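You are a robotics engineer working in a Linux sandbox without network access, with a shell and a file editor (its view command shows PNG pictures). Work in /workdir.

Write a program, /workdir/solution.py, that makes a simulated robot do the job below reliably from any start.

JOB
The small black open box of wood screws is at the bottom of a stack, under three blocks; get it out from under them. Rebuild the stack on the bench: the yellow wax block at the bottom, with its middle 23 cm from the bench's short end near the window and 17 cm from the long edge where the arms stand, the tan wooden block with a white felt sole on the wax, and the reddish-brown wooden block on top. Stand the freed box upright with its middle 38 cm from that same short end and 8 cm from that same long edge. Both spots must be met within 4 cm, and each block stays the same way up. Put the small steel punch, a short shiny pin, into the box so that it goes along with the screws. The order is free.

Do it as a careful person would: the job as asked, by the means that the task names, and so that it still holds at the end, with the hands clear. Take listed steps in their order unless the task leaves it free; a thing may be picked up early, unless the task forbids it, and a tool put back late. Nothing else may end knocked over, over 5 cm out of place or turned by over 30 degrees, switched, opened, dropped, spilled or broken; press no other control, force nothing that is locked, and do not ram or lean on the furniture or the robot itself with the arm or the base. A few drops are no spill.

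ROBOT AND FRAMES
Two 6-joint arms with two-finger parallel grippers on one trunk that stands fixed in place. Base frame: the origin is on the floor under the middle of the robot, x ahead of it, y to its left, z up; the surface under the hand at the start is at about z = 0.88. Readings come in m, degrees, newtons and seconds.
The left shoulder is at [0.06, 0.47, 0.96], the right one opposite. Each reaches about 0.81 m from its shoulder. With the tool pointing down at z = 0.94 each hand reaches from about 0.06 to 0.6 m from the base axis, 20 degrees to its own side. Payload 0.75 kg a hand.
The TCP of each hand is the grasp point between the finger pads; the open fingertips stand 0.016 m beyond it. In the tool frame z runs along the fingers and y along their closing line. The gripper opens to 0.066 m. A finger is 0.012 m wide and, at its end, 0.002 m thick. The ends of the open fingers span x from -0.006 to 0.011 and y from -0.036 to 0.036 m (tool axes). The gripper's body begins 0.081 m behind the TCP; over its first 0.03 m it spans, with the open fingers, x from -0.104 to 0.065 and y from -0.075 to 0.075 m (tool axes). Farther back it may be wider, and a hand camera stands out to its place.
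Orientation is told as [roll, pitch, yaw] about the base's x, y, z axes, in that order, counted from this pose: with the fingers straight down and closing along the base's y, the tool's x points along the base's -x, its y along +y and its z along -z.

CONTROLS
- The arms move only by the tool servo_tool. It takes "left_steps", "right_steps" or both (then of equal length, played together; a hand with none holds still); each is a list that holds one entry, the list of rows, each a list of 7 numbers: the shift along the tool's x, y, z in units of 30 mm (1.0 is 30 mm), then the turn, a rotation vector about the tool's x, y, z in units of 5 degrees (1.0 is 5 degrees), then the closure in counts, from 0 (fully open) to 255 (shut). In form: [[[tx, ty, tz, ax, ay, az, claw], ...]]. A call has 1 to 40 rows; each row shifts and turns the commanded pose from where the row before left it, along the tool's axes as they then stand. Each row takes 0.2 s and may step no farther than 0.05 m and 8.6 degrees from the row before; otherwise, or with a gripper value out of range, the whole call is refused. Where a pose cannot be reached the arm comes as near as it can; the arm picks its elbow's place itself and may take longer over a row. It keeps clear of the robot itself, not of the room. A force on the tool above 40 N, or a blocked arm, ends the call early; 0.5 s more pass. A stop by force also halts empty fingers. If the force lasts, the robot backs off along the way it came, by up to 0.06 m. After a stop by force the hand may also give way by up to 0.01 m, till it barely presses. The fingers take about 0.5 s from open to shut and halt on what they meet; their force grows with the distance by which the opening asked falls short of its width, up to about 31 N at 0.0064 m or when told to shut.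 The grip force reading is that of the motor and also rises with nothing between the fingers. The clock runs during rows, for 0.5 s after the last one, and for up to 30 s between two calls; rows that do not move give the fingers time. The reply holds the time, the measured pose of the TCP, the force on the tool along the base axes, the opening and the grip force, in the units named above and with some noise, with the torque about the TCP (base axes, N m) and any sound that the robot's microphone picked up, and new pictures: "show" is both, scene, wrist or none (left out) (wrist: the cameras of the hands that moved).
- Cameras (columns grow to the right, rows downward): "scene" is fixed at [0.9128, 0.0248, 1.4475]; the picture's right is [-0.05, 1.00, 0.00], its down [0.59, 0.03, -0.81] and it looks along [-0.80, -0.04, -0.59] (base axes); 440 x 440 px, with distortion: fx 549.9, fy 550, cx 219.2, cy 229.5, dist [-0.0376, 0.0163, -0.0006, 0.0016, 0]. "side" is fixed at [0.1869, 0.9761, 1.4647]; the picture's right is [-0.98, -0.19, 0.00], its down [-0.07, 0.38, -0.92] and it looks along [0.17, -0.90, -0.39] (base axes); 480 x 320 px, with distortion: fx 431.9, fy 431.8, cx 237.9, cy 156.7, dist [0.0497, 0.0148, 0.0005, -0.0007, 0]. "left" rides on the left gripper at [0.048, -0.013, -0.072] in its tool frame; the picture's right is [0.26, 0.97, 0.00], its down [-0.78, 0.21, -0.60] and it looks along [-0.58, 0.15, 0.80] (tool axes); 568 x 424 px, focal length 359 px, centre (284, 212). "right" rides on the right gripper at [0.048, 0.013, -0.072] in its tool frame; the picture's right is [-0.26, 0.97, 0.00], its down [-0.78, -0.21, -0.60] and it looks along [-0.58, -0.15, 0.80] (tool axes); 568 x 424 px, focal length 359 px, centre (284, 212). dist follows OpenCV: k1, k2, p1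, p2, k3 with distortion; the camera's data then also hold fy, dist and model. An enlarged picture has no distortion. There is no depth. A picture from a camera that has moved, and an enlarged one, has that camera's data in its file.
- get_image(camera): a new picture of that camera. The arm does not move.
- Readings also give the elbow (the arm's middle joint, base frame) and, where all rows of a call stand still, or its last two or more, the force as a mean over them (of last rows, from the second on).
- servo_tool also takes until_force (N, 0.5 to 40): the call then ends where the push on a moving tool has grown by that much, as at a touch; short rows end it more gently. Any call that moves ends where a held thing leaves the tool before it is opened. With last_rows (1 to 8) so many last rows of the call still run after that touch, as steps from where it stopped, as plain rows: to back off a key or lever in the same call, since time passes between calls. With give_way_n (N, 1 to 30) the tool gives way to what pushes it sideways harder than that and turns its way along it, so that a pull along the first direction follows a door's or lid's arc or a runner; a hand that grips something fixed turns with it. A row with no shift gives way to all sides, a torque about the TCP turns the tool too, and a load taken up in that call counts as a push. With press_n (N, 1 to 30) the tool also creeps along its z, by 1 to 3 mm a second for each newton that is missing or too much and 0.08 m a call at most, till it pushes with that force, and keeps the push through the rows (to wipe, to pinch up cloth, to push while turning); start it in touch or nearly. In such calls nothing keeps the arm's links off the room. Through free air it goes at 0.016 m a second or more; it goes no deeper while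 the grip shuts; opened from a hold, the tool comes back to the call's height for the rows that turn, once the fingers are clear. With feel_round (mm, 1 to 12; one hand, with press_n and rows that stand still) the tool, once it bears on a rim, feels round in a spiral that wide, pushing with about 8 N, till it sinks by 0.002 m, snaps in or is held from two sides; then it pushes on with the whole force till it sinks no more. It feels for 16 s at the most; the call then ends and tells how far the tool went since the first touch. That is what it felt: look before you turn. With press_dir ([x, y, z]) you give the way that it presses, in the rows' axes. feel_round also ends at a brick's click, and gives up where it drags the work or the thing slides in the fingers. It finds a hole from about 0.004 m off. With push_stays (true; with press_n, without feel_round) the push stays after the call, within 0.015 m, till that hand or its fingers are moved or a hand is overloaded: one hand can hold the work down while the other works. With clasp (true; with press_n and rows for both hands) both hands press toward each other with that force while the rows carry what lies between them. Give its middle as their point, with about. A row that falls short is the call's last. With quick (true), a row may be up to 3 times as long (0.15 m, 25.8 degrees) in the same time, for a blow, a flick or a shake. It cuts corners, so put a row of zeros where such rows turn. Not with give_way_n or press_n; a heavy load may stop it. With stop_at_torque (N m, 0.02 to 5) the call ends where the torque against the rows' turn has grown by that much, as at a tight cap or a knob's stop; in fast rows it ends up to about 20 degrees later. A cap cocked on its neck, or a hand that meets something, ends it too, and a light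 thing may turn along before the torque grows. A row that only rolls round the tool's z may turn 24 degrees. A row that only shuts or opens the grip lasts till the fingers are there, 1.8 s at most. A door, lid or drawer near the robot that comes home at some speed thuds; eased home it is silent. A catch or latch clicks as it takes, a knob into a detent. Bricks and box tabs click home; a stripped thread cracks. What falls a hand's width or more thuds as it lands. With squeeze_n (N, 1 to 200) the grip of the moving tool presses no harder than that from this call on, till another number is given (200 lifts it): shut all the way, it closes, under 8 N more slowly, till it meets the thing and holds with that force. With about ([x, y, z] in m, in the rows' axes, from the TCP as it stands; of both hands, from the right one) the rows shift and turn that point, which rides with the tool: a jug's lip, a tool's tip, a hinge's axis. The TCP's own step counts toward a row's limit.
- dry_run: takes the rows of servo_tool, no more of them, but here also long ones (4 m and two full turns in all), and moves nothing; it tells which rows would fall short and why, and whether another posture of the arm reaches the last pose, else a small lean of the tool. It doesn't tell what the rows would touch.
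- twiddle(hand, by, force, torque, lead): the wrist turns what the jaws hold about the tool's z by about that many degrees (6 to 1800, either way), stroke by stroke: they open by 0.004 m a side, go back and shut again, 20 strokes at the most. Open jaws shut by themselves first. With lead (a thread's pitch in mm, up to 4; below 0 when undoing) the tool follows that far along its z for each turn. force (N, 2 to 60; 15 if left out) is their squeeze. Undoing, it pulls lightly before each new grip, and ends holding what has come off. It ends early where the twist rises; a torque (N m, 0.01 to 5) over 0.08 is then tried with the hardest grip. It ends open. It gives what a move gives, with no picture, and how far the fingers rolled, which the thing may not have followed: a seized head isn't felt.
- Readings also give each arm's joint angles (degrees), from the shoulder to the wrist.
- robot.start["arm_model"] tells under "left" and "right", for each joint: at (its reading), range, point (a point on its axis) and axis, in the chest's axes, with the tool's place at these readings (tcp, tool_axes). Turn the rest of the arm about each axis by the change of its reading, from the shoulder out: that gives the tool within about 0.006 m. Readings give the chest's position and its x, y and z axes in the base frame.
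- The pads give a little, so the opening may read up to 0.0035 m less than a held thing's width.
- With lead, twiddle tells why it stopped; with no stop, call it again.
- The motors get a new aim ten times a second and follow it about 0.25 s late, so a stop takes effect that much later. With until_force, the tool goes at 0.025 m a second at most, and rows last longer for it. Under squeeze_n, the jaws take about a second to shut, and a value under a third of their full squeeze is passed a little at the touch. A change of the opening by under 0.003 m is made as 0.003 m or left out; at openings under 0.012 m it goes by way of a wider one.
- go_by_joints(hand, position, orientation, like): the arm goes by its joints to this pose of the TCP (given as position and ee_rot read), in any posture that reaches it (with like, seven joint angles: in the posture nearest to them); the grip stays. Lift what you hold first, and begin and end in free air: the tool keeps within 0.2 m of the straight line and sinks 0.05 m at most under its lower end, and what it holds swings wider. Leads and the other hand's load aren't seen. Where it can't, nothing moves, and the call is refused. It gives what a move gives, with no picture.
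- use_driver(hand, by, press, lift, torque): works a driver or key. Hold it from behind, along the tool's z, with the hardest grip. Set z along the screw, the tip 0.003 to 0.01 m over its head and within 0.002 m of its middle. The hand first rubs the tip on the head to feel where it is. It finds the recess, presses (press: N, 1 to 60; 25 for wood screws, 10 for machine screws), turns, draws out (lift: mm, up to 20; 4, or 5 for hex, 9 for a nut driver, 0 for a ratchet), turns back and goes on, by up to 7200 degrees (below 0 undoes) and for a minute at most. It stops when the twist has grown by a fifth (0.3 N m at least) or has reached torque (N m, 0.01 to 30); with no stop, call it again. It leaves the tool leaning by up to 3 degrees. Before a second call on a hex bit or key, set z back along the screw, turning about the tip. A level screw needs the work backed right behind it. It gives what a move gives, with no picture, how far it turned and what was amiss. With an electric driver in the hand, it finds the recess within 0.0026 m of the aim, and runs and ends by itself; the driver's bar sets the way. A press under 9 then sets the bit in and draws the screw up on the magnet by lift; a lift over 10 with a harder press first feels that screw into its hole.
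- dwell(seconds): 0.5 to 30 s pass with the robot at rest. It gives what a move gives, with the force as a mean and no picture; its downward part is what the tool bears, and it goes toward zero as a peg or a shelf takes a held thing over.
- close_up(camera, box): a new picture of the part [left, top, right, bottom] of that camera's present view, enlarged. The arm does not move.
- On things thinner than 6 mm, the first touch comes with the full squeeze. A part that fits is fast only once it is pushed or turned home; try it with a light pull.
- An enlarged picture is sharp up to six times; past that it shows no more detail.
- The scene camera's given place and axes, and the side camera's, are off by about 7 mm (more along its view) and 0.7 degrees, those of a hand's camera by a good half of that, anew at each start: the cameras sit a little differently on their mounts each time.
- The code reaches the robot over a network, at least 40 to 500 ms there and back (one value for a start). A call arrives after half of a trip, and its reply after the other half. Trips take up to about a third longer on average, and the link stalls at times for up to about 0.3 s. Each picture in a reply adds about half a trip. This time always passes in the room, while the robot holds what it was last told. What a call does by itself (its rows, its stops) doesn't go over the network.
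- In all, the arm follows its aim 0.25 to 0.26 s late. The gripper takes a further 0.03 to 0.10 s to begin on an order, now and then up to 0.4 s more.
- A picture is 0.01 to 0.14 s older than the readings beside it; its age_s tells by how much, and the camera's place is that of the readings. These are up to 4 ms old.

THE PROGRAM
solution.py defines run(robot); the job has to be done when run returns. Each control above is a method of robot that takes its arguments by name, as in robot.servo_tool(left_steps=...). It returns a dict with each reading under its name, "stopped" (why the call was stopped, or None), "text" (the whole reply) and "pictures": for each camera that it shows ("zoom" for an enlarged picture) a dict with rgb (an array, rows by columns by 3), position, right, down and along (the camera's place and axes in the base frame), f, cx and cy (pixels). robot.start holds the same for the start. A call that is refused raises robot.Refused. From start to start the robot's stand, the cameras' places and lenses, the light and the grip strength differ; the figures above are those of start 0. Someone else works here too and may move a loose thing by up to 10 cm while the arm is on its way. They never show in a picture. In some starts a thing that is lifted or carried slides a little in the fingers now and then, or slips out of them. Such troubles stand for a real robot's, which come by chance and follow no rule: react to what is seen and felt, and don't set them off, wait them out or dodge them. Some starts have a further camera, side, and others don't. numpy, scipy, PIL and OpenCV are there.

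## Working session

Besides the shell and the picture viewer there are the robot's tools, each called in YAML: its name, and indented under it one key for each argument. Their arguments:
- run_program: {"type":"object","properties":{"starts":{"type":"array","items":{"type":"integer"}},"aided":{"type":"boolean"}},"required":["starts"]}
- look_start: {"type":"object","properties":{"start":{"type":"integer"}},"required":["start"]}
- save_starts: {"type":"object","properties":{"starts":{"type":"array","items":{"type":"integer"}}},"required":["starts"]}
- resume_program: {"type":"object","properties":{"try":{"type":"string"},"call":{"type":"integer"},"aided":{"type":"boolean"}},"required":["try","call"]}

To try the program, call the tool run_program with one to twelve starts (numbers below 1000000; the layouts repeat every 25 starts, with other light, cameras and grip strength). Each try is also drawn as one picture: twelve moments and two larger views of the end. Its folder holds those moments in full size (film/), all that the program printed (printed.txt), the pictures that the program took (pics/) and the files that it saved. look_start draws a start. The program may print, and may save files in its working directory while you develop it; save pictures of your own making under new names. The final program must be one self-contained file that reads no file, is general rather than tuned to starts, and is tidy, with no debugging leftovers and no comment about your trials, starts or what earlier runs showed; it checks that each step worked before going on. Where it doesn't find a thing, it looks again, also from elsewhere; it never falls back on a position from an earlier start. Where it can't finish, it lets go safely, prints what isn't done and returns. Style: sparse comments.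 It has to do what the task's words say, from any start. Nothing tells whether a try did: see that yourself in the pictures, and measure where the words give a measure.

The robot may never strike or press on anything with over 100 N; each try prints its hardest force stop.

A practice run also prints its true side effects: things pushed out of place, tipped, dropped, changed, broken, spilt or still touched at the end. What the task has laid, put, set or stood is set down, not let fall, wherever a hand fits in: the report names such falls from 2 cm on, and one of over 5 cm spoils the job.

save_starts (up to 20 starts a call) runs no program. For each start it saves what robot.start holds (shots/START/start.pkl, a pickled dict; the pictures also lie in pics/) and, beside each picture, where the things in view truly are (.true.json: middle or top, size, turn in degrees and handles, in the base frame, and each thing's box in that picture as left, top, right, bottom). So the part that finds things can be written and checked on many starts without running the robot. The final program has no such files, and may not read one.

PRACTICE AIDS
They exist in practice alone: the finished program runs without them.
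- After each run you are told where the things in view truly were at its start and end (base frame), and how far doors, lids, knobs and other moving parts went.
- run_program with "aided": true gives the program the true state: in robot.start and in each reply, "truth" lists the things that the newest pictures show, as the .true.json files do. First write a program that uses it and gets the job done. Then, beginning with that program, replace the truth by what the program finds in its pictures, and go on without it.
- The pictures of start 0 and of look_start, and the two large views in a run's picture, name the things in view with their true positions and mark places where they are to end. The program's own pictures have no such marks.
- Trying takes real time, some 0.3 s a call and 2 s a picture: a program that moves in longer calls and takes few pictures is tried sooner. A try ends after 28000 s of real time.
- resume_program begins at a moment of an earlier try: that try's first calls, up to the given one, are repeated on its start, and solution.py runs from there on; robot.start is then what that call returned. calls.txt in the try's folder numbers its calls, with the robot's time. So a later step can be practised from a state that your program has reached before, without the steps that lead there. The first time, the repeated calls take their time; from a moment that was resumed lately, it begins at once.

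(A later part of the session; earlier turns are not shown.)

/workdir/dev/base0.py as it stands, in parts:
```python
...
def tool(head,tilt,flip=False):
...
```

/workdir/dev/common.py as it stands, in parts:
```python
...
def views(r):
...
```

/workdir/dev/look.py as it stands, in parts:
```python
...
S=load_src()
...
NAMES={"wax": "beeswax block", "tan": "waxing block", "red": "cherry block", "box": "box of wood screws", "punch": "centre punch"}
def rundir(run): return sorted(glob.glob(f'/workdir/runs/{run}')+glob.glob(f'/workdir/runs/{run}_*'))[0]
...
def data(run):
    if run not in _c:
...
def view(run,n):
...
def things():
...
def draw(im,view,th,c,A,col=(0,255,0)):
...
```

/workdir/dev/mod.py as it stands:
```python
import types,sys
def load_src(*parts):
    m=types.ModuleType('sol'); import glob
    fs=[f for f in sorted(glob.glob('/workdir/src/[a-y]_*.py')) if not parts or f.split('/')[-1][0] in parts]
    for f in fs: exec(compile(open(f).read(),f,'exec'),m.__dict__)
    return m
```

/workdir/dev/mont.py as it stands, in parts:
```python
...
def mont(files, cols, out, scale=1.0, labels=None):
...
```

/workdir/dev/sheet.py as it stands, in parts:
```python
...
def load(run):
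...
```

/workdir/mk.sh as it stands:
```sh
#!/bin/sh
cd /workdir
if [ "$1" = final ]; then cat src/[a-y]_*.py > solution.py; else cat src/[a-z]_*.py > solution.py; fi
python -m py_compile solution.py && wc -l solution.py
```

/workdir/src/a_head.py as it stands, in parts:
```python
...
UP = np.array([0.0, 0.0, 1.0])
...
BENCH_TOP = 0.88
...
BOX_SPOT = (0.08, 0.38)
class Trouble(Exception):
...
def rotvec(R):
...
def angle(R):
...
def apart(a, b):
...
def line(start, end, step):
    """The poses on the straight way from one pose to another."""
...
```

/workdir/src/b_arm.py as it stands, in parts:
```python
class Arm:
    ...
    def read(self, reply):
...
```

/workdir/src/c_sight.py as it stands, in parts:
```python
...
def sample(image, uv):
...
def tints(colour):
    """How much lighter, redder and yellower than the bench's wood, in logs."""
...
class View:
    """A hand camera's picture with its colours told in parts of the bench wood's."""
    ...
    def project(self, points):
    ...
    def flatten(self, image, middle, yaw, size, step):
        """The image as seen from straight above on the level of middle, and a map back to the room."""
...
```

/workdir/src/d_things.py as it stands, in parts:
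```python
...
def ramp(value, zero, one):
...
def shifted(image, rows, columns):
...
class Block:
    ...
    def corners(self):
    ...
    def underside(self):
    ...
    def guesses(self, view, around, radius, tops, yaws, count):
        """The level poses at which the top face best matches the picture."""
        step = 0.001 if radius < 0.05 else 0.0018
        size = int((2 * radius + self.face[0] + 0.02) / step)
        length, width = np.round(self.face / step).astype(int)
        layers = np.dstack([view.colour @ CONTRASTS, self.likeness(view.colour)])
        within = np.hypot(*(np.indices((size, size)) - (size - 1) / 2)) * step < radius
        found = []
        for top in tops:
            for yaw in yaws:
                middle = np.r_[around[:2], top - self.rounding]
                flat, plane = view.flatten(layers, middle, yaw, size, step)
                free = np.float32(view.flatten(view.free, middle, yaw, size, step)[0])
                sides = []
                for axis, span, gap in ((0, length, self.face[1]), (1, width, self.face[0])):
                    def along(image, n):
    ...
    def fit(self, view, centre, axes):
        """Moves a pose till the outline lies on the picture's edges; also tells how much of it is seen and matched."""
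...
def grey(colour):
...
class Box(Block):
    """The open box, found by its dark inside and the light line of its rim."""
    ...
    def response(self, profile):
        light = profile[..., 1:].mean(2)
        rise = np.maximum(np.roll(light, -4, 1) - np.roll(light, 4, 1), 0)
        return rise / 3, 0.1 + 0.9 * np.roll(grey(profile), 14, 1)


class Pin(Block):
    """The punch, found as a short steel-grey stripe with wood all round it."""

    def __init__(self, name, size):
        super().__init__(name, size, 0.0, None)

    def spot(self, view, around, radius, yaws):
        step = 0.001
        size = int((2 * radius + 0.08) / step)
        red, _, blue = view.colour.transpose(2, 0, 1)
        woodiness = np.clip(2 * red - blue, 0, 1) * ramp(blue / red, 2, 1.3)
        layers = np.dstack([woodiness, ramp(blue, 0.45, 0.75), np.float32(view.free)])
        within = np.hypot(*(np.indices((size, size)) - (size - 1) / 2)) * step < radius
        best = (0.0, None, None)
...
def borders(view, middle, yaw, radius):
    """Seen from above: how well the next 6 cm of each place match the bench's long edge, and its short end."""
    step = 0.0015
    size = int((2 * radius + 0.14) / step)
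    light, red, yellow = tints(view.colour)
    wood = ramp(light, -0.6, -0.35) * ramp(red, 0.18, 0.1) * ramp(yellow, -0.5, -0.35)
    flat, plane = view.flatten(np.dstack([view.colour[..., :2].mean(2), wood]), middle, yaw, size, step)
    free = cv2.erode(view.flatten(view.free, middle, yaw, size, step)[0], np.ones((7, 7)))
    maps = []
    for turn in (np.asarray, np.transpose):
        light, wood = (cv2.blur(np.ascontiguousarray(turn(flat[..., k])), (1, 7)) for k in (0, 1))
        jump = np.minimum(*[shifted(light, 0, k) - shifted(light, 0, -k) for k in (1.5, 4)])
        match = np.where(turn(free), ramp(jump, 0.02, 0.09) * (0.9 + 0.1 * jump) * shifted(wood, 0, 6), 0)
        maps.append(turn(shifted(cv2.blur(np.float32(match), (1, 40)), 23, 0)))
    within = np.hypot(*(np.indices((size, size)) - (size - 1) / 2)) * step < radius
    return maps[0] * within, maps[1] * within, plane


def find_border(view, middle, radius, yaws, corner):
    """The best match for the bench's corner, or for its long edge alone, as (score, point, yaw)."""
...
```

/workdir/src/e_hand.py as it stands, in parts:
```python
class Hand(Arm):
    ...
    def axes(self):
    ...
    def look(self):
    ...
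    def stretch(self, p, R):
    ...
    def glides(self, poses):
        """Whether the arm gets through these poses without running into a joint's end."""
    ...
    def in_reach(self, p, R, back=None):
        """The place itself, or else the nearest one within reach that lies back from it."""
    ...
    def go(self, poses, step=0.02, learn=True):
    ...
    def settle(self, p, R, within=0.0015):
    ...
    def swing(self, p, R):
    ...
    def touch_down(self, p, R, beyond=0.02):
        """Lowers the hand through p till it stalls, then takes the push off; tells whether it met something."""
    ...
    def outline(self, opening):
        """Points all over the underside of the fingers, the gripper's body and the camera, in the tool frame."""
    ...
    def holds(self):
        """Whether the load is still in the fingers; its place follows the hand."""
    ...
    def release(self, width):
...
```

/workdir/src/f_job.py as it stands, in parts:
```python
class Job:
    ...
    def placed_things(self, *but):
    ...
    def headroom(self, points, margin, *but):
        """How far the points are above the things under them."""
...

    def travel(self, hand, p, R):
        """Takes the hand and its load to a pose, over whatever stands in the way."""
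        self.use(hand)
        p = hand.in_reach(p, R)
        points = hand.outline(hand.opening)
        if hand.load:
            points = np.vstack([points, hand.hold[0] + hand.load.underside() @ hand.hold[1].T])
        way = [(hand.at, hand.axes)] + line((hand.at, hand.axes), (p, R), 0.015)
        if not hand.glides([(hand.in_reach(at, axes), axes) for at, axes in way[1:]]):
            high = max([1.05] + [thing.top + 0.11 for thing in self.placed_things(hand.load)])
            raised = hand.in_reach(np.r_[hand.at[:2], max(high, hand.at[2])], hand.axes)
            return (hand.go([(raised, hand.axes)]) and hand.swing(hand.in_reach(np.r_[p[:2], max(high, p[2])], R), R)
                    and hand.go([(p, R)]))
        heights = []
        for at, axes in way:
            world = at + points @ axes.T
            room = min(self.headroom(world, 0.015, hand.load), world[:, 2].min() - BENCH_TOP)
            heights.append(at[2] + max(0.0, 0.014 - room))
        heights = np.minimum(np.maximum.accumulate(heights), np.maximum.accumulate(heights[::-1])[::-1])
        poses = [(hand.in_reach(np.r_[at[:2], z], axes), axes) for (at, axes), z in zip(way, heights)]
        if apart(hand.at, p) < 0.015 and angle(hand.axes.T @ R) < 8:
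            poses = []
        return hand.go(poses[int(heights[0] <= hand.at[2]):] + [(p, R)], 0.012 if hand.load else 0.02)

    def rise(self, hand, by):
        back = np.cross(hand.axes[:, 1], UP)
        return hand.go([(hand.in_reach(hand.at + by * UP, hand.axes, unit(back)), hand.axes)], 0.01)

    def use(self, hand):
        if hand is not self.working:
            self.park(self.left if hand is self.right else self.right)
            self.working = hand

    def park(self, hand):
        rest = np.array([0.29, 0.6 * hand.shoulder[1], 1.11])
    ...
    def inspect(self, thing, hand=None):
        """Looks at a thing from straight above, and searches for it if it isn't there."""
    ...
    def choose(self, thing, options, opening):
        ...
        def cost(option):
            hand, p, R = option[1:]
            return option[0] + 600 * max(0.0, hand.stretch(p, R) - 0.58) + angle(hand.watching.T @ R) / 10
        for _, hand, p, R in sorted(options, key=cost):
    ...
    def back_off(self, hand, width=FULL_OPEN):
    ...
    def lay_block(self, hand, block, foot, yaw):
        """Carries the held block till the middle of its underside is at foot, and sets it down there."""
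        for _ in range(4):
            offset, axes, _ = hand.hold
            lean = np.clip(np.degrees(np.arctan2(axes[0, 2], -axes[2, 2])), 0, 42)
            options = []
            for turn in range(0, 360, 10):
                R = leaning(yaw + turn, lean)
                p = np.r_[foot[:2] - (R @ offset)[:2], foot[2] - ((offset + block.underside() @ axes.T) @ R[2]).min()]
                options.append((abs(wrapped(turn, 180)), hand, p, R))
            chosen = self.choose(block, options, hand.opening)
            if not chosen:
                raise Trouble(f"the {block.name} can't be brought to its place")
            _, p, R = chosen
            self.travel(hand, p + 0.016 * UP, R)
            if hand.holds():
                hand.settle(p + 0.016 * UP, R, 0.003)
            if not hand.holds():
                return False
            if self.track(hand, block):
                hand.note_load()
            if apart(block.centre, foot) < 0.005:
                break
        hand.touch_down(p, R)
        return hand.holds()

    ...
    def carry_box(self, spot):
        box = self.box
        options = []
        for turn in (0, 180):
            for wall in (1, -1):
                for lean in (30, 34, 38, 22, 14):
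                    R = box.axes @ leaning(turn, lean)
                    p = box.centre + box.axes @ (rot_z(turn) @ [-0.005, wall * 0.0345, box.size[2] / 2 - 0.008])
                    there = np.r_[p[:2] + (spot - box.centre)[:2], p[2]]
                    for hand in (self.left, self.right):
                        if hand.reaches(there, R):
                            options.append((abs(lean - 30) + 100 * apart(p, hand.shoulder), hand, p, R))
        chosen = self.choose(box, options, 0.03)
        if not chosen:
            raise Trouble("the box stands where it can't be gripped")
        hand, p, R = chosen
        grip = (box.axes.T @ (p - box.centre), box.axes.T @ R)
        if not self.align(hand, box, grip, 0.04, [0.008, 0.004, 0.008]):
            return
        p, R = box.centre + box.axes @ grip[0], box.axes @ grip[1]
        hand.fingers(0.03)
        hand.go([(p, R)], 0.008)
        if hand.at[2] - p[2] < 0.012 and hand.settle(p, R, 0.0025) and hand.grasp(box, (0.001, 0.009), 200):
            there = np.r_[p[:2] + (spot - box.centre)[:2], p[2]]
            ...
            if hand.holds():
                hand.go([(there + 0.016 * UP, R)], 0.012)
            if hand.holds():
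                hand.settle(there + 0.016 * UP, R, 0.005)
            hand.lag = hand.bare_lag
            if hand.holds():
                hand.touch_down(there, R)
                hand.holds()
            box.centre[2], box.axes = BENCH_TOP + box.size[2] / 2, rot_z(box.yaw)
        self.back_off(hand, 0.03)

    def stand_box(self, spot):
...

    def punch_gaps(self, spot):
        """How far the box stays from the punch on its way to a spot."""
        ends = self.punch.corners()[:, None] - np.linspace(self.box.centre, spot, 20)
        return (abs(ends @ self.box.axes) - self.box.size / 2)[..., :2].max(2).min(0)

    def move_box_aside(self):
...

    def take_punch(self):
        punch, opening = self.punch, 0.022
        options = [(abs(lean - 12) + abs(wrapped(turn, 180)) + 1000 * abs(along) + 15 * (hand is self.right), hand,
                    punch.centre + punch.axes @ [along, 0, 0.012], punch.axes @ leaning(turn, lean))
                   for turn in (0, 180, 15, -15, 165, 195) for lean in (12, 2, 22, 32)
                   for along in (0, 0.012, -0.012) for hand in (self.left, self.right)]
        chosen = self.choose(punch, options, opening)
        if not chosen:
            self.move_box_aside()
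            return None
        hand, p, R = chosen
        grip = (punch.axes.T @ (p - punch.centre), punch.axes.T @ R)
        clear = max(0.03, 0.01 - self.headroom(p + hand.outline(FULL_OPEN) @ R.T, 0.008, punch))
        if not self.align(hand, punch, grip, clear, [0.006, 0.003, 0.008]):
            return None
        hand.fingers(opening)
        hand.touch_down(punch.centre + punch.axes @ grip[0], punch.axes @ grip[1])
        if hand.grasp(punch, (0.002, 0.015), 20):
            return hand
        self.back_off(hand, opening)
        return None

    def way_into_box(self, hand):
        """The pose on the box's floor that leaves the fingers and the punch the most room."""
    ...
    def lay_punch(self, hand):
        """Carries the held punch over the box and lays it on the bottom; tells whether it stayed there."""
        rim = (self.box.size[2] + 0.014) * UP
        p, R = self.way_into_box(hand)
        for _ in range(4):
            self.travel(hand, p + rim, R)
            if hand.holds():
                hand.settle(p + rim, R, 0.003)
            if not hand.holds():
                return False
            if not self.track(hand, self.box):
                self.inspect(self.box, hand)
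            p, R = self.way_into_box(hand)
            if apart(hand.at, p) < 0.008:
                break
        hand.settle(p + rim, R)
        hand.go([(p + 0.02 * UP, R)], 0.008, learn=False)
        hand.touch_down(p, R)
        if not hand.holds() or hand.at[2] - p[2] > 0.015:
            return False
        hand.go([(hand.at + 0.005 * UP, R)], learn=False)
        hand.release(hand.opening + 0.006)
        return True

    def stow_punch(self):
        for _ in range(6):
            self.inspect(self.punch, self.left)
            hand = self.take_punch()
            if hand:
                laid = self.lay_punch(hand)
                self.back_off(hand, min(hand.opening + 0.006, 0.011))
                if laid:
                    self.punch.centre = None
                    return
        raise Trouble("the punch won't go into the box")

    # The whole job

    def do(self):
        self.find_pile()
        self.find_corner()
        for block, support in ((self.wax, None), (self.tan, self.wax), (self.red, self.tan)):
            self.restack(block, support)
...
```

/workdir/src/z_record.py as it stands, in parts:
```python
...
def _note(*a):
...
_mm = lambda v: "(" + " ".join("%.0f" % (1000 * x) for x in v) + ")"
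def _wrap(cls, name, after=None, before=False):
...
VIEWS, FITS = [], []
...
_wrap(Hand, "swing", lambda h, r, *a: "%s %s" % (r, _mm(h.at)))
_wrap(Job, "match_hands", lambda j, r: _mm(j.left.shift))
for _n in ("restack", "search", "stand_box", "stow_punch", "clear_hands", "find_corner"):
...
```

View /workdir/dev/o.png

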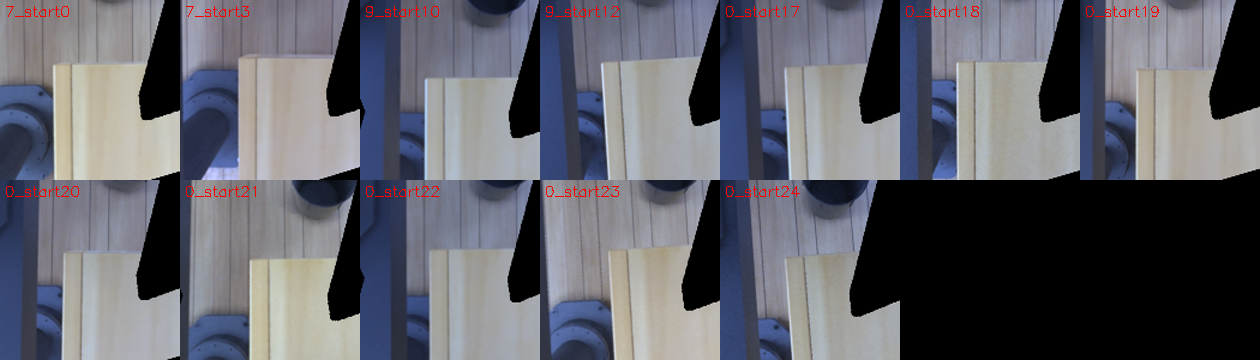

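```bash
cd /workdir && python - <<'E'
def sub(f,a,b):
    s=open(f).read(); assert s.count(a)==1,(f,a,s.count(a)); open(f,'w').write(s.replace(a,b))
D='src/d_things.py'
s=open(D).read()
a=s.index("    flat, plane = view.flatten(np.dstack([view.colour[..., :2].mean(2), wood])"); b=s.index("    within = np.hypot(*(np.indices((size, size)) - (size - 1) / 2)) * step < radius\n    return maps[0]")
s=s[:a]+'''    flat, plane = view.flatten(np.dstack([np.exp(light), yellow, wood]), middle, yaw, size, step)
    free = np.float32(cv2.erode(view.flatten(view.free, middle, yaw, size, step)[0], np.ones((7, 7))))
    maps = []
    for turn in (np.asarray, np.transpose):
        *shades, wood = (cv2.blur(np.ascontiguousarray(turn(flat[..., k])), (1, 7)) for k in range(3))
        jump = sum(np.maximum(np.minimum(*[shifted(shade, 0, k) - shifted(shade, 0, -k) for k in (1.5, 4)]), 0)
                   for shade in shades)
        match = ramp(jump, 0.03, 0.1) * (0.9 + 0.1 * jump) * shifted(wood, 0, 6)
        found, seen = (cv2.blur(np.ascontiguousarray(layer), (1, 40)) for layer in (match * turn(free), turn(free)))
        maps.append(turn(shifted(found / np.maximum(seen, 0.75), 23, 0)))
'''+s[b:]
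open(D,'w').write(s)
E
cd dev && cat > t_corner.py <<'E'
from look import *
C=pickle.load(open('corners.pkl','rb'))
last=None
for r,n,c,a in C:
    v=S.View(*a); yaws=np.arange(-15,15.1,1.5); h=v.tool[0]
    if r!=last: print(); print(r[2:],end=': '); last=r
    if h[2]>1.05: s,p,y=S.find_border(v,np.r_[h[:2],0.88],0.2,yaws,True); k='hi'
    elif h[1]<c[1]+0.1: s,p,y=S.find_border(v,h-[0.02,0,h[2]-0.88],0.035,yaws,True); k='lo'
    else: s,p,y=S.find_border(v,h-[0.02,0,h[2]-0.88],0.045,yaws,False); k='edge'; p[1]=c[1]
    print(k,'%.2f'%s,np.round((p-c)[:2]*1000).astype(int),y,end=' | ')
E
python t_corner.py
```

```text
7_start0: hi 0.94 [-12 -11] -1.5 | lo 0.96 [-10 -12] 0.0 | edge 1.01 [-6  0] 0.0 | 
7_start3: hi 0.94 [ -1 -15] 0.0 | lo 0.97 [ -6 -17] 0.0 | edge 1.00 [-5  0] 0.0 | 
9_start10: hi 0.94 [-3  5] 0.0 | lo 0.96 [-2  1] -1.5 | edge 1.00 [-5  0] 0.0 | 
9_start12: hi 0.95 [-8 -6] -4.5 | lo 0.96 [ -4 -13] -3.0 | edge 1.01 [-7  0] -3.0 | 
0_start17: hi 0.94 [-14  -2] 0.0 | lo 0.95 [-2 -9] -3.0 | edge 1.01 [-7  0] -1.5 | 
0_start18: hi 0.94 [-13 -11] 0.0 | lo 0.96 [ -9 -12] -1.5 | edge 1.00 [-5  0] 0.0 | 
0_start19: hi 0.92 [ -9 -12] 0.0 | lo 0.95 [-9 -6] 0.0 | edge 1.01 [-7  0] -1.5 | 
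0_start20: hi 0.94 [-10  -9] 3.0 | lo 0.95 [-2 -4] 0.0 | edge 1.01 [-4  0] 1.5 | 
0_start21: hi 0.95 [0 9] 1.5 | lo 0.95 [3 1] 0.0 | edge 1.01 [-7  0] 0.0 | 
0_start22: hi 0.94 [-2 -3] 3.0 | lo 0.95 [ 3 -8] 0.0 | edge 1.01 [-3  0] 0.0 | 
0_start23: hi 0.94 [-60 251] -6.0 | lo 0.94 [ 1 -5] -4.5 | edge 1.00 [-7  0] -1.5 | 
0_start24: hi 0.94 [-24   8] 0.0 | lo 0.93 [-2  2] -6.0 | hi 0.93 [-2  9] -3.0 | hi 0.63 [  -5 -109] -7.5 | hi 0.51 [-31 330] -9.0 | hi 0.98 [ 8 12] -3.0 | lo 0.93 [-3  1] -4.5 | 
```

```bash
cd /workdir/dev && python - <<'E'
from look import *
C=pickle.load(open('corners.pkl','rb')); ims=[]
def raw(v,pts):
    pts=pts[S.sample(v.free,v.project(pts)[None])[0]>0]
    return np.array(S.tints(np.median(S.sample(v.rgb,v.project(pts)[None])[0],0)+12))
g=np.array([[x,y,0] for x in np.linspace(0.015,0.05,8) for y in np.linspace(0.01,0.05,8)])
for r,n,c,a in C:
    if n!=7: continue
    v=S.View(*a); v0=view(r,5)[0]; ref=np.array(S.tints(np.median(((v0.rgb+12)/v0.colour).reshape(-1,3),0)))
    s,p,y=S.find_border(v,c,0.03,[0],True)
    print(r,'bench',raw(v,p+g)-ref,'floor',raw(v,p+g*[1,-1,1])-ref,'norm',np.array(S.tints(np.median(((v.rgb+12)/v.colour).reshape(-1,3),0)))-ref)
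    if r[-2:] in('23','t3'):
        im=a[0]['rgb'][...,::-1].copy(); cv2.circle(im,np.int32(v.project(c+[-0.06,0.251,0])),5,(0,0,255),1); ims.append(im)
mont(ims,2,'o.png',0.8)
E
```

```text
007_start0 bench [-0.116  0.024  0.055] floor [-0.408  0.004 -0.128] norm [-0.09   0.01  -0.028]
007_start3 bench [-0.042  0.04   0.07 ] floor [-0.398  0.028 -0.128] norm [-0.006  0.026 -0.002]
009_start10 bench [-0.151  0.045  0.041] floor [-0.603  0.069 -0.12 ] norm [-0.124  0.035  0.006]
009_start12 bench [-0.114  0.027  0.018] floor [-0.595  0.015 -0.176] norm [-0.088  0.01  -0.021]
010_start17 bench [0.049 0.015 0.029] floor [-0.427  0.034 -0.137] norm [ 0.111  0.008 -0.008]
010_start18 bench [-0.103  0.03  -0.009] floor [-0.373  0.032 -0.164] norm [-0.128  0.02  -0.02 ]
010_start19 bench [-0.082  0.032  0.078] floor [-0.261  0.022 -0.117] norm [-0.028  0.005 -0.02 ]
010_start20 bench [-0.276  0.038  0.09 ] floor [-0.641  0.04  -0.122] norm [-0.188  0.012 -0.008]
010_start21 bench [0.003 0.046 0.112] floor [-0.338  0.02  -0.137] norm [0.036 0.018 0.004]
010_start22 bench [-0.091  0.021  0.056] floor [-0.409  0.018 -0.113] norm [-0.035  0.007 -0.017]
010_start23 bench [-0.158  0.047  0.109] floor [-0.318 -0.007 -0.112] norm [-0.058  0.01  -0.006]
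010_start24 bench [-0.016  0.033  0.026] floor [-0.316  0.032 -0.135] norm [ 0.059  0.01  -0.015]
```

View /workdir/dev/o.png

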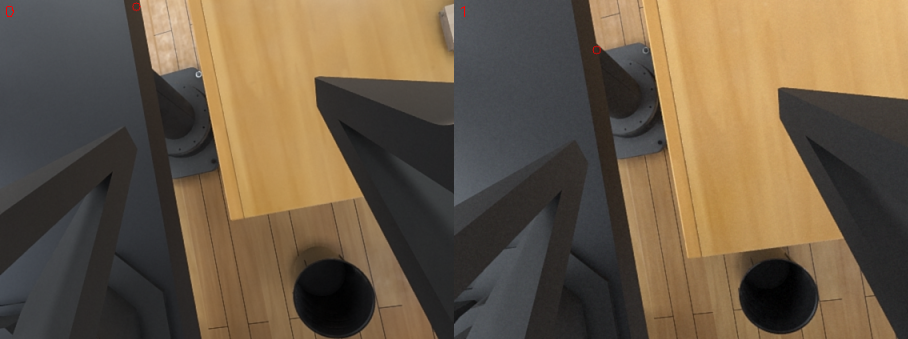

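```bash
cd /workdir && python - <<'E'
def sub(f,a,b):
    s=open(f).read(); assert s.count(a)==1,(f,a,s.count(a)); open(f,'w').write(s.replace(a,b))
D='src/d_things.py'
sub(D,"ramp(red, 0.18, 0.1) * ramp(yellow, -0.5, -0.35)","ramp(red, 0.18, 0.1) * np.interp(yellow, [-0.5, -0.35, -0.12, -0.04], [0, 0.6, 0.65, 1])")
E
cd dev && python t_corner.py | cut -c1-120; python - <<'E'
from look import *
ims=[]
for run,n in(('010_start17',124),('010_start18',155),('010_start19',125),('010_start20',124),('010_start22',126),('010_start23',130)):
    v,im,tr=view(run,n); th=things()['box']
    F={f[0]:f for f in reversed(pickle.load(open(rundir(run)+'/fits.pkl','rb')))}
    _,_,th.centre,th.axes,_,_,_=F[n]
    draw(im,v,th,th.centre,th.axes,(255,0,0))
    im[v.free==0]=im[v.free==0]//2+np.uint8([0,0,40])
    print(run,th.centre,np.array(tr[NAMES['box']]['centre']),v.tool[0])
    G=th.guesses(v,th.centre,0.03,th.top+np.arange(-0.015,0.016,0.005),th.yaw+np.arange(-12,13,4),4)
    print('  guess',[round(g[0],2) for g in G])
    Fs=[th.fit(v,th.centre+th.axes@[0,d,0],th.axes) for d in(-0.012,-0.006,0,0.006,0.012)]
    for f in Fs: print('   ',((f[0]-th.centre)*1000).round(),np.degrees(S.rotvec(f[1]@th.axes.T)).round(1),round(f[2],2),round(f[3],2),end=';')
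    print()
    f=max(Fs,key=lambda f:f[3]); draw(im,v,th,f[0],f[1]); ims.append(im)
mont(ims,3,'o.png',0.8)
E
```

```text
7_start0: hi 0.94 [-12 -11] -1.5 | lo 0.96 [-10 -12] 0.0 | edge 1.01 [-6  0] 0.0 | 
7_start3: hi 0.94 [ -1 -15] 0.0 | lo 0.97 [ -6 -17] 0.0 | edge 1.00 [-5  0] 0.0 | 
9_start10: hi 0.93 [-1  4] 1.5 | lo 0.96 [-2  1] -1.5 | edge 1.00 [-5  0] 0.0 | 
9_start12: hi 0.94 [-6 -7] -3.0 | lo 0.96 [ -4 -13] -3.0 | edge 1.01 [-7  0] -3.0 | 
0_start17: hi 0.93 [-8 -2] -3.0 | lo 0.95 [-2 -9] -3.0 | edge 1.01 [-7  0] -1.5 | 
0_start18: hi 0.93 [ -6 -11] 0.0 | lo 0.96 [ -9 -12] -1.5 | edge 1.00 [-5  0] 0.0 | 
0_start19: hi 0.92 [ -9 -12] 0.0 | lo 0.95 [-9 -6] 0.0 | edge 1.01 [-7  0] -1.5 | 
0_start20: hi 0.93 [-2 -8] 1.5 | lo 0.95 [-2 -4] 0.0 | edge 1.01 [-4  0] 1.5 | 
0_start21: hi 0.94 [0 9] 1.5 | lo 0.95 [3 1] 0.0 | edge 1.01 [-7  0] 0.0 | 
0_start22: hi 0.93 [-3 -3] 1.5 | lo 0.95 [ 3 -8] 0.0 | edge 1.01 [-3  0] 0.0 | 
0_start23: hi 0.93 [-6  1] -1.5 | lo 0.94 [ 1 -5] -4.5 | edge 1.00 [-7  0] -1.5 | 
0_start24: hi 0.92 [-16   9] -3.0 | lo 0.93 [-2  1] -4.5 | hi 0.93 [-2  9] -3.0 | hi 0.60 [13 13] -1.5 | hi 0.35 [-31 33
010_start17 [ 0.301 -0.012  0.899] [ 0.294 -0.017  0.906] [ 0.303 -0.012  0.962]
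  guess [np.float32(0.2), np.float32(0.2), np.float32(0.18), np.float32(0.18)]
    [  0. -10.  -2.] [ 0.   0.6 -1. ] 0.47 0.24;    [ 0. -6. -1.] [ 0.   3.5 -0.6] 0.43 0.37;    [-0.  0. -0.] [ 0.  -0.3 -0.7] 0.43 0.07;    [-0.  7. -0.] [-0.2  0.1  0.2] 0.39 0.01;    [-1. 11.  0.] [ 0.1 -0.2 -0.7] 0.39 0.01;
010_start18 [0.305 0.025 0.899] [0.307 0.02  0.906] [0.311 0.025 0.96 ]
  guess [np.float32(0.19), np.float32(0.19), np.float32(0.18), np.float32(0.18)]
    [  0. -13.   0.] [ 0.2 -0.  -1.3] 0.52 0.01;    [ 0. -7. -0.] [ 0.2  0.  -0.4] 0.5 0.02;    [-0. -0.  2.] [-0.2 -0.3  0.6] 0.48 0.49;    [-0.  5.  1.] [0.2 0.1 0.3] 0.46 0.08;    [-0. 11.  0.] [0.1 0.1 0.2] 0.43 0.01;
010_start19 [ 0.306 -0.016  0.9  ] [ 0.303 -0.017  0.906] [ 0.308 -0.017  0.964]
  guess [np.float32(0.16), np.float32(0.16), np.float32(0.15), np.float32(0.14)]
    [ -0. -13.  -0.] [ 0.2  0.  -0.3] 0.39 0.01;    [-0. -6. -0.] [ 0.1 -0.1  1.5] 0.35 0.02;    [-0. -0.  0.] [-0.1 -0.4  0.3] 0.33 0.7;    [0. 4. 1.] [ 0.2 -0.  -0. ] 0.33 0.13;    [ 0. 11.  0.] [0.1 0.  0.1] 0.33 0.01;
010_start20 [ 0.306 -0.015  0.905] [ 0.305 -0.015  0.906] [ 0.31  -0.014  0.968]
  guess [np.float32(0.19), np.float32(0.18), np.float32(0.18), np.float32(0.17)]
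    [ -2. -11.  -0.] [-0.2 -0.3 -1.6] 0.45 0.17;    [-2. -5. -3.] [ 0.9  2.2 -1.3] 0.43 0.44;    [-1. -0. -6.] [ 0.8 -0.6 -0.3] 0.41 0.6;    [-1.  6. -0.] [-0.1 -0.3 -0.6] 0.37 0.11;    [ 0. 12.  0.] [ 0.  -0.3 -0.9] 0.33 0.01;
010_start22 [ 0.303 -0.015  0.901] [ 0.302 -0.018  0.906] [ 0.307 -0.015  0.963]
  guess [np.float32(0.16), np.float32(0.15), np.float32(0.14), np.float32(0.14)]
    [ -0. -11.   0.] [-0.2 -0.1 -0.8] 0.42 0.11;    [-0. -6.  0.] [-0.1 -0.1 -0.6] 0.39 0.11;    [-0. -1.  3.] [-0.1 -0.6  1. ] 0.36 0.73;    [0. 6. 0.] [ 0.  -0.4 -1.1] 0.34 0.07;    [-0. 12.  0.] [0.1 0.3 1.1] 0.32 0.02;Traceback (most recent call last):
  File "<stdin>", line 4, in <module>
  File "/workdir/dev/look.py", line 15, in view
    (st,L),V,_=data(run); _,side,tool,mount,op,truth=V[n][:6]; p=L[n-1][2]['pictures'][side]
                                                     ~^^^
KeyError: 130
```

View /workdir/dev/o.png

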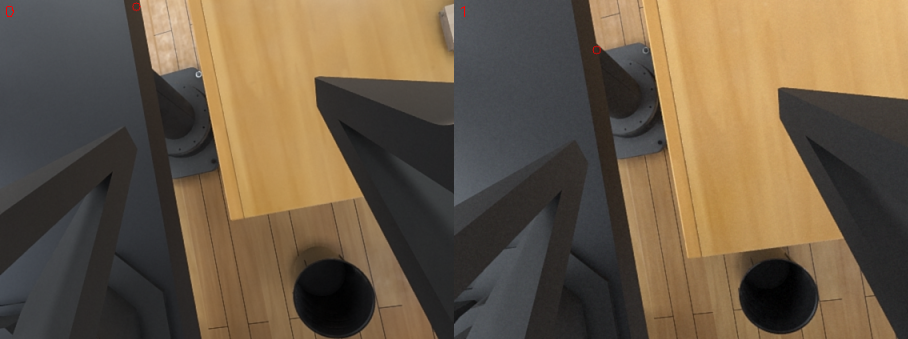

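```bash
cd /workdir/dev && cat > t_hover.py <<'E'
from look import *
import sys
ims=[]
cases=[('010_start17',124),('010_start18',155),('010_start19',125),('010_start20',124),('010_start22',126),('010_start23',129)]
for run,n in cases:
    v,im,tr=view(run,n); th=things()['box']
    F={f[0]:f for f in reversed(pickle.load(open(rundir(run)+'/fits.pkl','rb')))}
    _,_,th.centre,th.axes,_,_,_=F[n]
    draw(im,v,th,th.centre,th.axes,(255,0,0))
    im[v.free==0]=im[v.free==0]//2+np.uint8([0,0,60])
    G=th.guesses(v,th.centre,0.03,th.top+np.arange(-0.015,0.016,0.005),th.yaw+np.arange(-12,13,4),4)
    Fs=[th.fit(v,g[1],g[2]) for g in G]
    print(run,'free %.2f'%v.free.mean(),'guess',[round(float(g[0]),2) for g in G])
    for f in Fs: print('   ',((f[0]-th.centre)*1000).round(),np.degrees(S.rotvec(f[1]@th.axes.T)).round(1),round(f[2],2),round(f[3],2),end=';')
    print()
    f=max(Fs,key=lambda f:f[3]); draw(im,v,th,f[0],f[1]); ims.append(im)
mont(ims,3,'o.png',0.8)
E
python t_hover.py
```

```text
010_start17 free 0.48 guess [0.2, 0.2, 0.18, 0.18]
    [ -7.  -5. -13.] [-0.3 -0.2 -1. ] 0.56 0.65;    [ -4.  -0. -14.] [ 0.2 -0.5 -9.3] 0.54 0.1;    [ -7.  -5. -12.] [ 0.6  0.1 -1.1] 0.55 0.65;    [ 4. -2. -9.] [ 0.1  1.  -7.9] 0.46 0.1;
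010_start18 free 0.46 guess [0.19, 0.19, 0.18, 0.18]
    [  1.   8. -13.] [ -0.3  -1.  -12. ] 0.52 0.06;    [ -3.   2. -15.] [-0.1 -1.6  0.4] 0.55 0.64;    [-3.  1. -9.] [-0.7 -0.8  0.4] 0.54 0.67;    [ 8.  3. -8.] [-0.1  0.8 -8.6] 0.45 0.07;
010_start19 free 0.43 guess [0.16, 0.16, 0.15, 0.14]
    [  0.   1. -16.] [  0.2  -0.1 -11.3] 0.44 0.12;    [  0.   4. -10.] [ -0.2  -0.6 -11.2] 0.43 0.12;    [ -3.   2. -14.] [ 0.1 -2.1 -0.1] 0.41 0.53;    [-1.  4. -5.] [-0.  -0.3 -8.5] 0.41 0.14;
010_start20 free 0.46 guess [0.19, 0.18, 0.18, 0.17]
    [  2.   2. -12.] [-0.3 -0.5 -9.3] 0.44 0.09;    [ 1. -0. -6.] [-0.5 -0.1 -7.9] 0.43 0.13;    [ -2. -10. -15.] [ 0.3  0.5 -0.5] 0.46 0.42;    [ 2.  1. -4.] [-0.3 -0.5 -9.5] 0.43 0.12;
010_start22 free 0.45 guess [0.16, 0.15, 0.14, 0.14]
    [  3.   3. -14.] [-0.1  0.1 -8.5] 0.41 0.11;    [  4.   1. -10.] [-0.1 -0.2 -9.9] 0.4 0.14;    [ -1. -10. -19.] [0.7 1.5 0.2] 0.43 0.4;    [ 3.  2. -3.] [-0.2 -0.1 -8.7] 0.39 0.14;
010_start23 free 0.40 guess [0.15, 0.15, 0.14, 0.14]
    [  9.   4. -12.] [-0.5 -0.7 -9.3] 0.44 0.07;    [ 5.  0. -8.] [-0.5 -1.   0.1] 0.42 0.44;    [ 8.  3. -5.] [-0.4 -0.3 -6.3] 0.41 0.11;    [ -5.   1. -13.] [-0.3 -1.8  0. ] 0.53 0.65;
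```

View /workdir/dev/o.png

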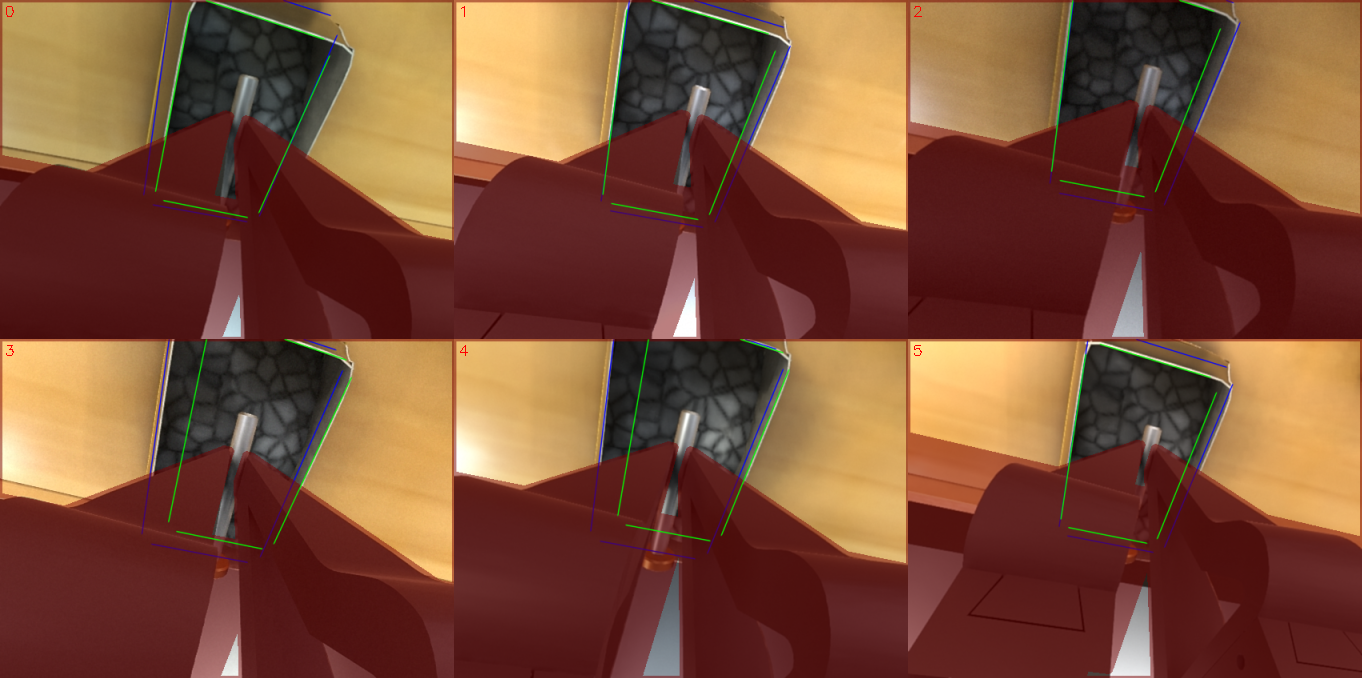

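```bash
cd /workdir/dev && cat > calls.py <<'E'
from look import *
import sys
def calls(run,lo,hi):
    (st,L),V,_=data(run)
    for i in range(lo,hi+1):
        n,k,r=L[i-1]
        if n=='get_image': continue
        s='left' if 'left_steps' in k or k.get('hand')=='left' else 'right'
        rows=np.array(k[s+'_steps'][0]) if s+'_steps' in k else np.zeros((1,7))
        R=S.Rotation.from_euler('xyz',r[s+'_ee_rot'],degrees=True).as_matrix()@S.DOWNWARD
        print(i,n[:5],s[0],len(rows),'cmd',(R@rows[:,:3].sum(0)*30).round(1),'->',(np.array(r[s+'_position'])*1000).round(1),np.array(r[s+'_ee_rot']),'F',r[s+'_wrist_force'],'op %.1f'%(r[s+'_opening']*1000),'STOP' if r.get('stopped') else '')
if __name__=='__main__': calls(sys.argv[1],int(sys.argv[2]),int(sys.argv[3]))
E
python calls.py 010_start23 94 110; python - <<'E'
from look import *
import os
for d in sorted(glob.glob('/workdir/runs/0[01]*')):
    r=os.path.basename(d)
    if not os.path.exists(d+'/views.pkl'): continue
    (st,L),V,tr=data(r)
    F={s:max((np.linalg.norm(x[2][s+'_wrist_force']),i+1) for i,x in enumerate(L) if s+'_wrist_force' in x[2]) for s in('left','right')}
    print(r,{s:(round(float(f[0])),f[1]) for s,f in F.items()},[l.split()[0] for l in tr if 'grasp box' in l],end='; ')
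E
```

```text
94 servo l 5 cmd [ 13.6  34.8 -28.8] -> [481.7  14.2 960.7] [ -1.4  30.  178.8] F [-6.0, 8.6, 1.4] op 66.0 
96 servo l 3 cmd [0. 0. 0.] -> [481.7  14.6 959.7] [ -1.4  30.  179.1] F [-7.8, 9.6, -0.3] op 30.0 
97 servo l 6 cmd [ -2.1  -1.9 -41.1] -> [481.4  13.5 920.4] [ -1.4  29.6 178.8] F [2.6, -3.8, 5.5] op 30.0 
98 servo l 3 cmd [0. 0. 0.] -> [481.6  13.7 919.3] [ -1.5  29.6 178.7] F [1.0, -0.1, 6.4] op 2.7 
99 servo l 3 cmd [-1.  -4.1 40.6] -> [477.   16.6 923.2] [ -3.   28.  177.6] F [-5.3, 7.5, -12.4] op 2.7 
100 servo l 3 cmd [ 2.5 -2.5 10.1] -> [478.4  13.8 928.9] [ -2.2  28.6 178. ] F [0.7, -1.5, -10.7] op 2.7 
101 servo l 2 cmd [3.3 1.5 5.4] -> [479.6  12.1 932.3] [ -1.4  29.  178.7] F [8.7, -13.4, -7.1] op 2.7 
102 servo l 13 cmd [-137.9   12.3   -2. ] -> [472.8  14.7 922.7] [ -2.4  28.6 178.1] F [-17.1, 26.0, -8.7] op 2.9 STOP
103 servo l 14 cmd [-125.2    5.1   54.3] -> [466.4  18.1 920.7] [ -2.5  28.3 178.5] F [-18.4, 24.7, -7.0] op 2.9 STOP
104 servo l 22 cmd [-121.1    3.    17.5] -> [351.6  23.6 919.3] [ -1.1  29.9 179.2] F [11.3, -21.5, -4.0] op 2.7 
105 servo l 3 cmd [-0.7  0.2 -8.5] -> [351.4  23.6 919.2] [ -0.6  30.3 179.2] F [9.4, -17.8, 1.2] op 2.9 
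106 servo l 3 cmd [ -0.2   1.1 -18.2] -> [351.9  22.9 919.4] [ -0.4  30.5 179.2] F [-3.8, 9.1, 4.2] op 2.9 
107 servo l 2 cmd [ 5.2 -1.2 10.9] -> [352.   22.4 919.4] [ -0.3  30.5 179.1] F [-8.2, 18.8, -5.3] op 2.9 
108 servo l 3 cmd [0. 0. 0.] -> [352.3  22.5 919.6] [ -0.4  30.6 179. ] F [-0.5, 2.9, -0.4] op 29.7 
109 servo l 9 cmd [-0.6 -0.7 92.2] -> [353.5  21.9 998.4] [  0.9  31.7 180. ] F [1.6, -0.8, -8.6] op 29.7 
110 servo l 3 cmd [0. 0. 0.] -> [353.8  22.  998.9] [  0.8  31.8 180. ] F [-2.5, 7.1, -2.3] op 65.7 
007_start0 {'left': (30, 119), 'right': (38, 16)} ['116']; 007_start3 {'left': (36, 143), 'right': (37, 71)} ['107']; 009_start10 {'left': (27, 101), 'right': (33, 15)} ['99']; 009_start12 {'left': (16, 1), 'right': (33, 16)} []; 010_start17 {'left': (28, 79), 'right': (25, 2)} ['95']; 010_start18 {'left': (27, 105), 'right': (35, 110)} ['126']; 010_start19 {'left': (28, 124), 'right': (25, 4)} ['95']; 010_start20 {'left': (32, 81), 'right': (30, 4)} ['97']; 010_start21 {'left': (34, 101), 'right': (33, 12)} []; 010_start22 {'left': (30, 79), 'right': (22, 12)} ['97']; 010_start23 {'left': (33, 127), 'right': (31, 15)} ['98']; 010_start24 {'left': (16, 1), 'right': (28, 4)} []; 
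```

```bash
cd /workdir && python - <<'E'
def sub(f,a,b):
    s=open(f).read(); assert s.count(a)==1,(f,a,s.count(a)); open(f,'w').write(s.replace(a,b))
def between(f,a,b,new):
    s=open(f).read(); i=s.index(a); j=s.index(b,i); open(f,'w').write(s[:i]+new+s[j:])
D='src/d_things.py'; J='src/f_job.py'; Z='src/z_record.py'; H='src/e_hand.py'
sub(D,'''        return rise / 3, 0.1 + 0.9 * np.roll(grey(profile), 14, 1)
''','''        return rise / 3, 0.1 + 0.9 * np.roll(grey(profile), 14, 1)

    def glimpse(self, view):
        """Puts its place right by the dark patch that shows beyond shut fingers; tells whether that is there."""
        step, size = 0.001, 201
        middle, shape = np.r_[self.centre[:2], self.top], np.round(self.face / step).astype(int) + 3
        dark, plane = view.flatten((2 * grey(view.colour) - 1) * view.free, middle, self.yaw, size, step)
        inside, wide = (cv2.boxFilter(dark, -1, shape + more, normalize=False) for more in (0, 20))
        off = np.hypot(*(np.indices((size, size)) - size // 2)) * step
        score = (2 * inside - wide) * (off < 0.025) * (1 - 2 * off)
        row, column = np.unravel_index(score.argmax(), score.shape)
        if inside[row, column] < 1000 or inside[row, column] - wide[row, column] < 300:
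            return False
        self.centre = np.r_[(plane @ [column, row, 1])[:2], self.centre[2]]
        return True
''')
between(J,"    def travel(self, hand, p, R):","    def rise(self","""    def travel(self, hand, p, R):
        \"\"\"Takes the hand to a pose; tells whether its load came along.\"\"\"
        self.use(hand)
        for _ in range(4):
            arrived = self.move_over(hand, hand.in_reach(p, R), R)
            if hand.load and not hand.holds():
                return False
            if arrived:
                return True
        raise Trouble(f"the {hand.side} arm is held up on its way")

    def move_over(self, hand, p, R):
        \"\"\"Moves the hand and its load just high enough over whatever stands in the way.\"\"\"
        points = hand.outline(hand.opening)
        if hand.load:
            points = np.vstack([points, hand.hold[0] + hand.load.underside() @ hand.hold[1].T])
        way = [(hand.at, hand.axes)] + line((hand.at, hand.axes), (p, R), 0.015)
        if not hand.glides([(hand.in_reach(at, axes), axes) for at, axes in way[1:]]):
            high = max([1.05] + [thing.top + 0.11 for thing in self.placed_things(hand.load)])
            raised = hand.in_reach(np.r_[hand.at[:2], max(high, hand.at[2])], hand.axes)
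            return (hand.go([(raised, hand.axes)]) and hand.swing(hand.in_reach(np.r_[p[:2], max(high, p[2])], R), R)
                    and hand.go([(p, R)]))
        heights = []
        for at, axes in way:
            world = at + points @ axes.T
            room = min(self.headroom(world, 0.015, hand.load), world[:, 2].min() - BENCH_TOP)
            heights.append(at[2] + max(0.0, 0.014 - room))
        heights = np.minimum(np.maximum.accumulate(heights), np.maximum.accumulate(heights[::-1])[::-1])
        poses = [(hand.in_reach(np.r_[at[:2], z], axes), axes) for (at, axes), z in zip(way, heights)]
        if apart(hand.at, p) < 0.015 and angle(hand.axes.T @ R) < 8:
            poses = []
        return hand.go(poses[int(heights[0] <= hand.at[2]):] + [(p, R)])

""")
sub(J,"hand.stretch(p, R) - 0.58)","hand.stretch(p, R) - 0.56)")
sub(J,'''            self.travel(hand, p + 0.016 * UP, R)
            if hand.holds():
                hand.settle(p + 0.016 * UP, R, 0.003)
            if not hand.holds():
                return False
''','''            if not self.hover(hand, p + 0.016 * UP, R):
                return False
''')
sub(J,'''    def rise(self, hand, by):''','''    def hover(self, hand, p, R):
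        if self.travel(hand, p, R):
            hand.settle(p, R, 0.003)
        return hand.holds()

    def rise(self, hand, by):''')
sub(J,"for lean in (30, 34, 38, 22, 14):","for lean in (30, 34, 38, 42, 46, 22, 14):")
between(J,"            there = np.r_[p[:2] + (spot - box.centre)[:2], p[2]]\n            hand.settle(hand.in_reach","            box.centre[2], box.axes","""            there = np.r_[p[:2] + (spot - box.centre)[:2], p[2]]
            hand.settle(hand.in_reach(p + 0.016 * UP, R), R, 0.005)
            arrived = hand.holds() and self.hover(hand, there + 0.016 * UP, R)
            hand.lag = hand.bare_lag
            if arrived:
                hand.touch_down(there, R)
                hand.holds()
""")
between(J,"    def punch_gaps(self","    def take_punch(self","""    def spot_beside_punch(self):
        \"\"\"The box's own spot, or else the nearest one that leaves the fingers room round the punch.\"\"\"
        def gap(spot):
            return (abs((self.punch.corners() - spot) @ self.box.axes) - self.box.size / 2)[:, :2].max(1).min()
        steps = sorted(([x, y] for x in (0, 0.03, 0.06) for y in np.arange(0, 0.2, 0.03)), key=np.linalg.norm)
        return max((self.spot(np.add(BOX_SPOT, step)) for step in steps), key=lambda spot: min(gap(spot), 0.05))

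""")
sub(J,"            self.move_box_aside()\n","            self.stand_box(self.spot_beside_punch())\n")
between(J,"        p, R = self.way_into_box(hand)\n        for _ in range(4):","        hand.go([(p + 0.02 * UP, R)]","""        p, R = self.way_into_box(hand)
        taken = hand.at, hand.axes
        if not self.hover(hand, p + rim, R):
            return False
        believed = self.box.centre
        if not self.box.glimpse(hand.look()):
            if self.hover(hand, taken[0] + 0.016 * UP, taken[1]):
                hand.touch_down(*taken)
            return False
        p = p + self.box.centre - believed
        hand.settle(p + rim, R, 0.003)
""")
between(J,"    def stow_punch(self):","    # The whole job","""    def stow_punch(self):
        self.inspect(self.punch, self.left)
        self.stand_box(self.spot_beside_punch())
        for _ in range(7):
            self.inspect(self.punch, self.left)
            hand = self.take_punch()
            if hand:
                laid = self.lay_punch(hand)
                self.back_off(hand, 0.011)
                if laid:
                    self.punch.centre = None
                    return
                self.inspect(self.box, hand)
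        raise Trouble("the punch won't go into the box")

""")
sub(J,'''        hand.go([(hand.at + 0.005 * UP, R)], learn=False)
        hand.release(hand.opening + 0.006)
''','''        hand.go([(hand.at + 0.005 * UP, R)], learn=False)
''')
sub(J,'''        self.inspect(self.punch, self.left)
        if self.punch_gaps(self.spot(BOX_SPOT)).min() > 0.012:
            self.stand_box(self.spot(BOX_SPOT))
''','')
sub(Z,'''_wrap(Job, "match_hands"''','''_glimpse = Box.glimpse


def _glimpse2(self, view):
    before = self.centre
    r = _glimpse(self, view)
    _note(len(REC.log), "  glimpse", r if r else "FAIL", _mm(self.centre - before))
    FITS.append((len(REC.log), "glimpse", before, self.axes, True, (), r))
    return r


Box.glimpse = _glimpse2
_wrap(Job, "match_hands"''')
E
./mk.sh; cd dev; python - <<'E'
from look import *
cases=[('010_start17',124),('010_start18',155),('010_start19',125),('010_start20',124),('010_start22',126),('010_start23',129)]
for run,n in cases:
    v,im,tr=view(run,n); th=things()['box']
    F={f[0]:f for f in reversed(pickle.load(open(rundir(run)+'/fits.pkl','rb')))}
    for off in([0,0,0],[0.01,0.012,0],[-0.012,-0.012,0],[0,0.04,0],[0.05,0,0],[-0.05,0,0]):
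        _,_,c,th.axes,_,_,_=F[n]; th.centre=c+off
        print(th.glimpse(v),((th.centre-c)*1000)[:2].round(),end=' | ')
    print()
E
```

```text
1257 solution.py
True [-8. -8.] | True [-5. -8.] | True [-6. -8.] | False [ 0. 40.] | True [42. -5.] | False [-50.   0.] | 
True [-3. -0.] | True [-3. -1.] | True [-4.  0.] | False [ 0. 40.] | True [26.  0.] | False [-50.   0.] | 
True [-5.  0.] | True [-5.  0.] | True [-5. -0.] | False [ 0. 40.] | True [26.  0.] | False [-50.   0.] | 
True [-3. -3.] | True [-3. -3.] | True [-3. -2.] | False [ 0. 40.] | True [42. -4.] | False [-50.   0.] | 
True [-1. -1.] | True [-1. -1.] | True [-1. -2.] | False [ 0. 40.] | True [46. -1.] | False [-50.   0.] | 
True [-6. -1.] | True [-6. -1.] | True [-6. -1.] | False [ 0. 40.] | True [41. -1.] | False [-50.   0.] | 
```

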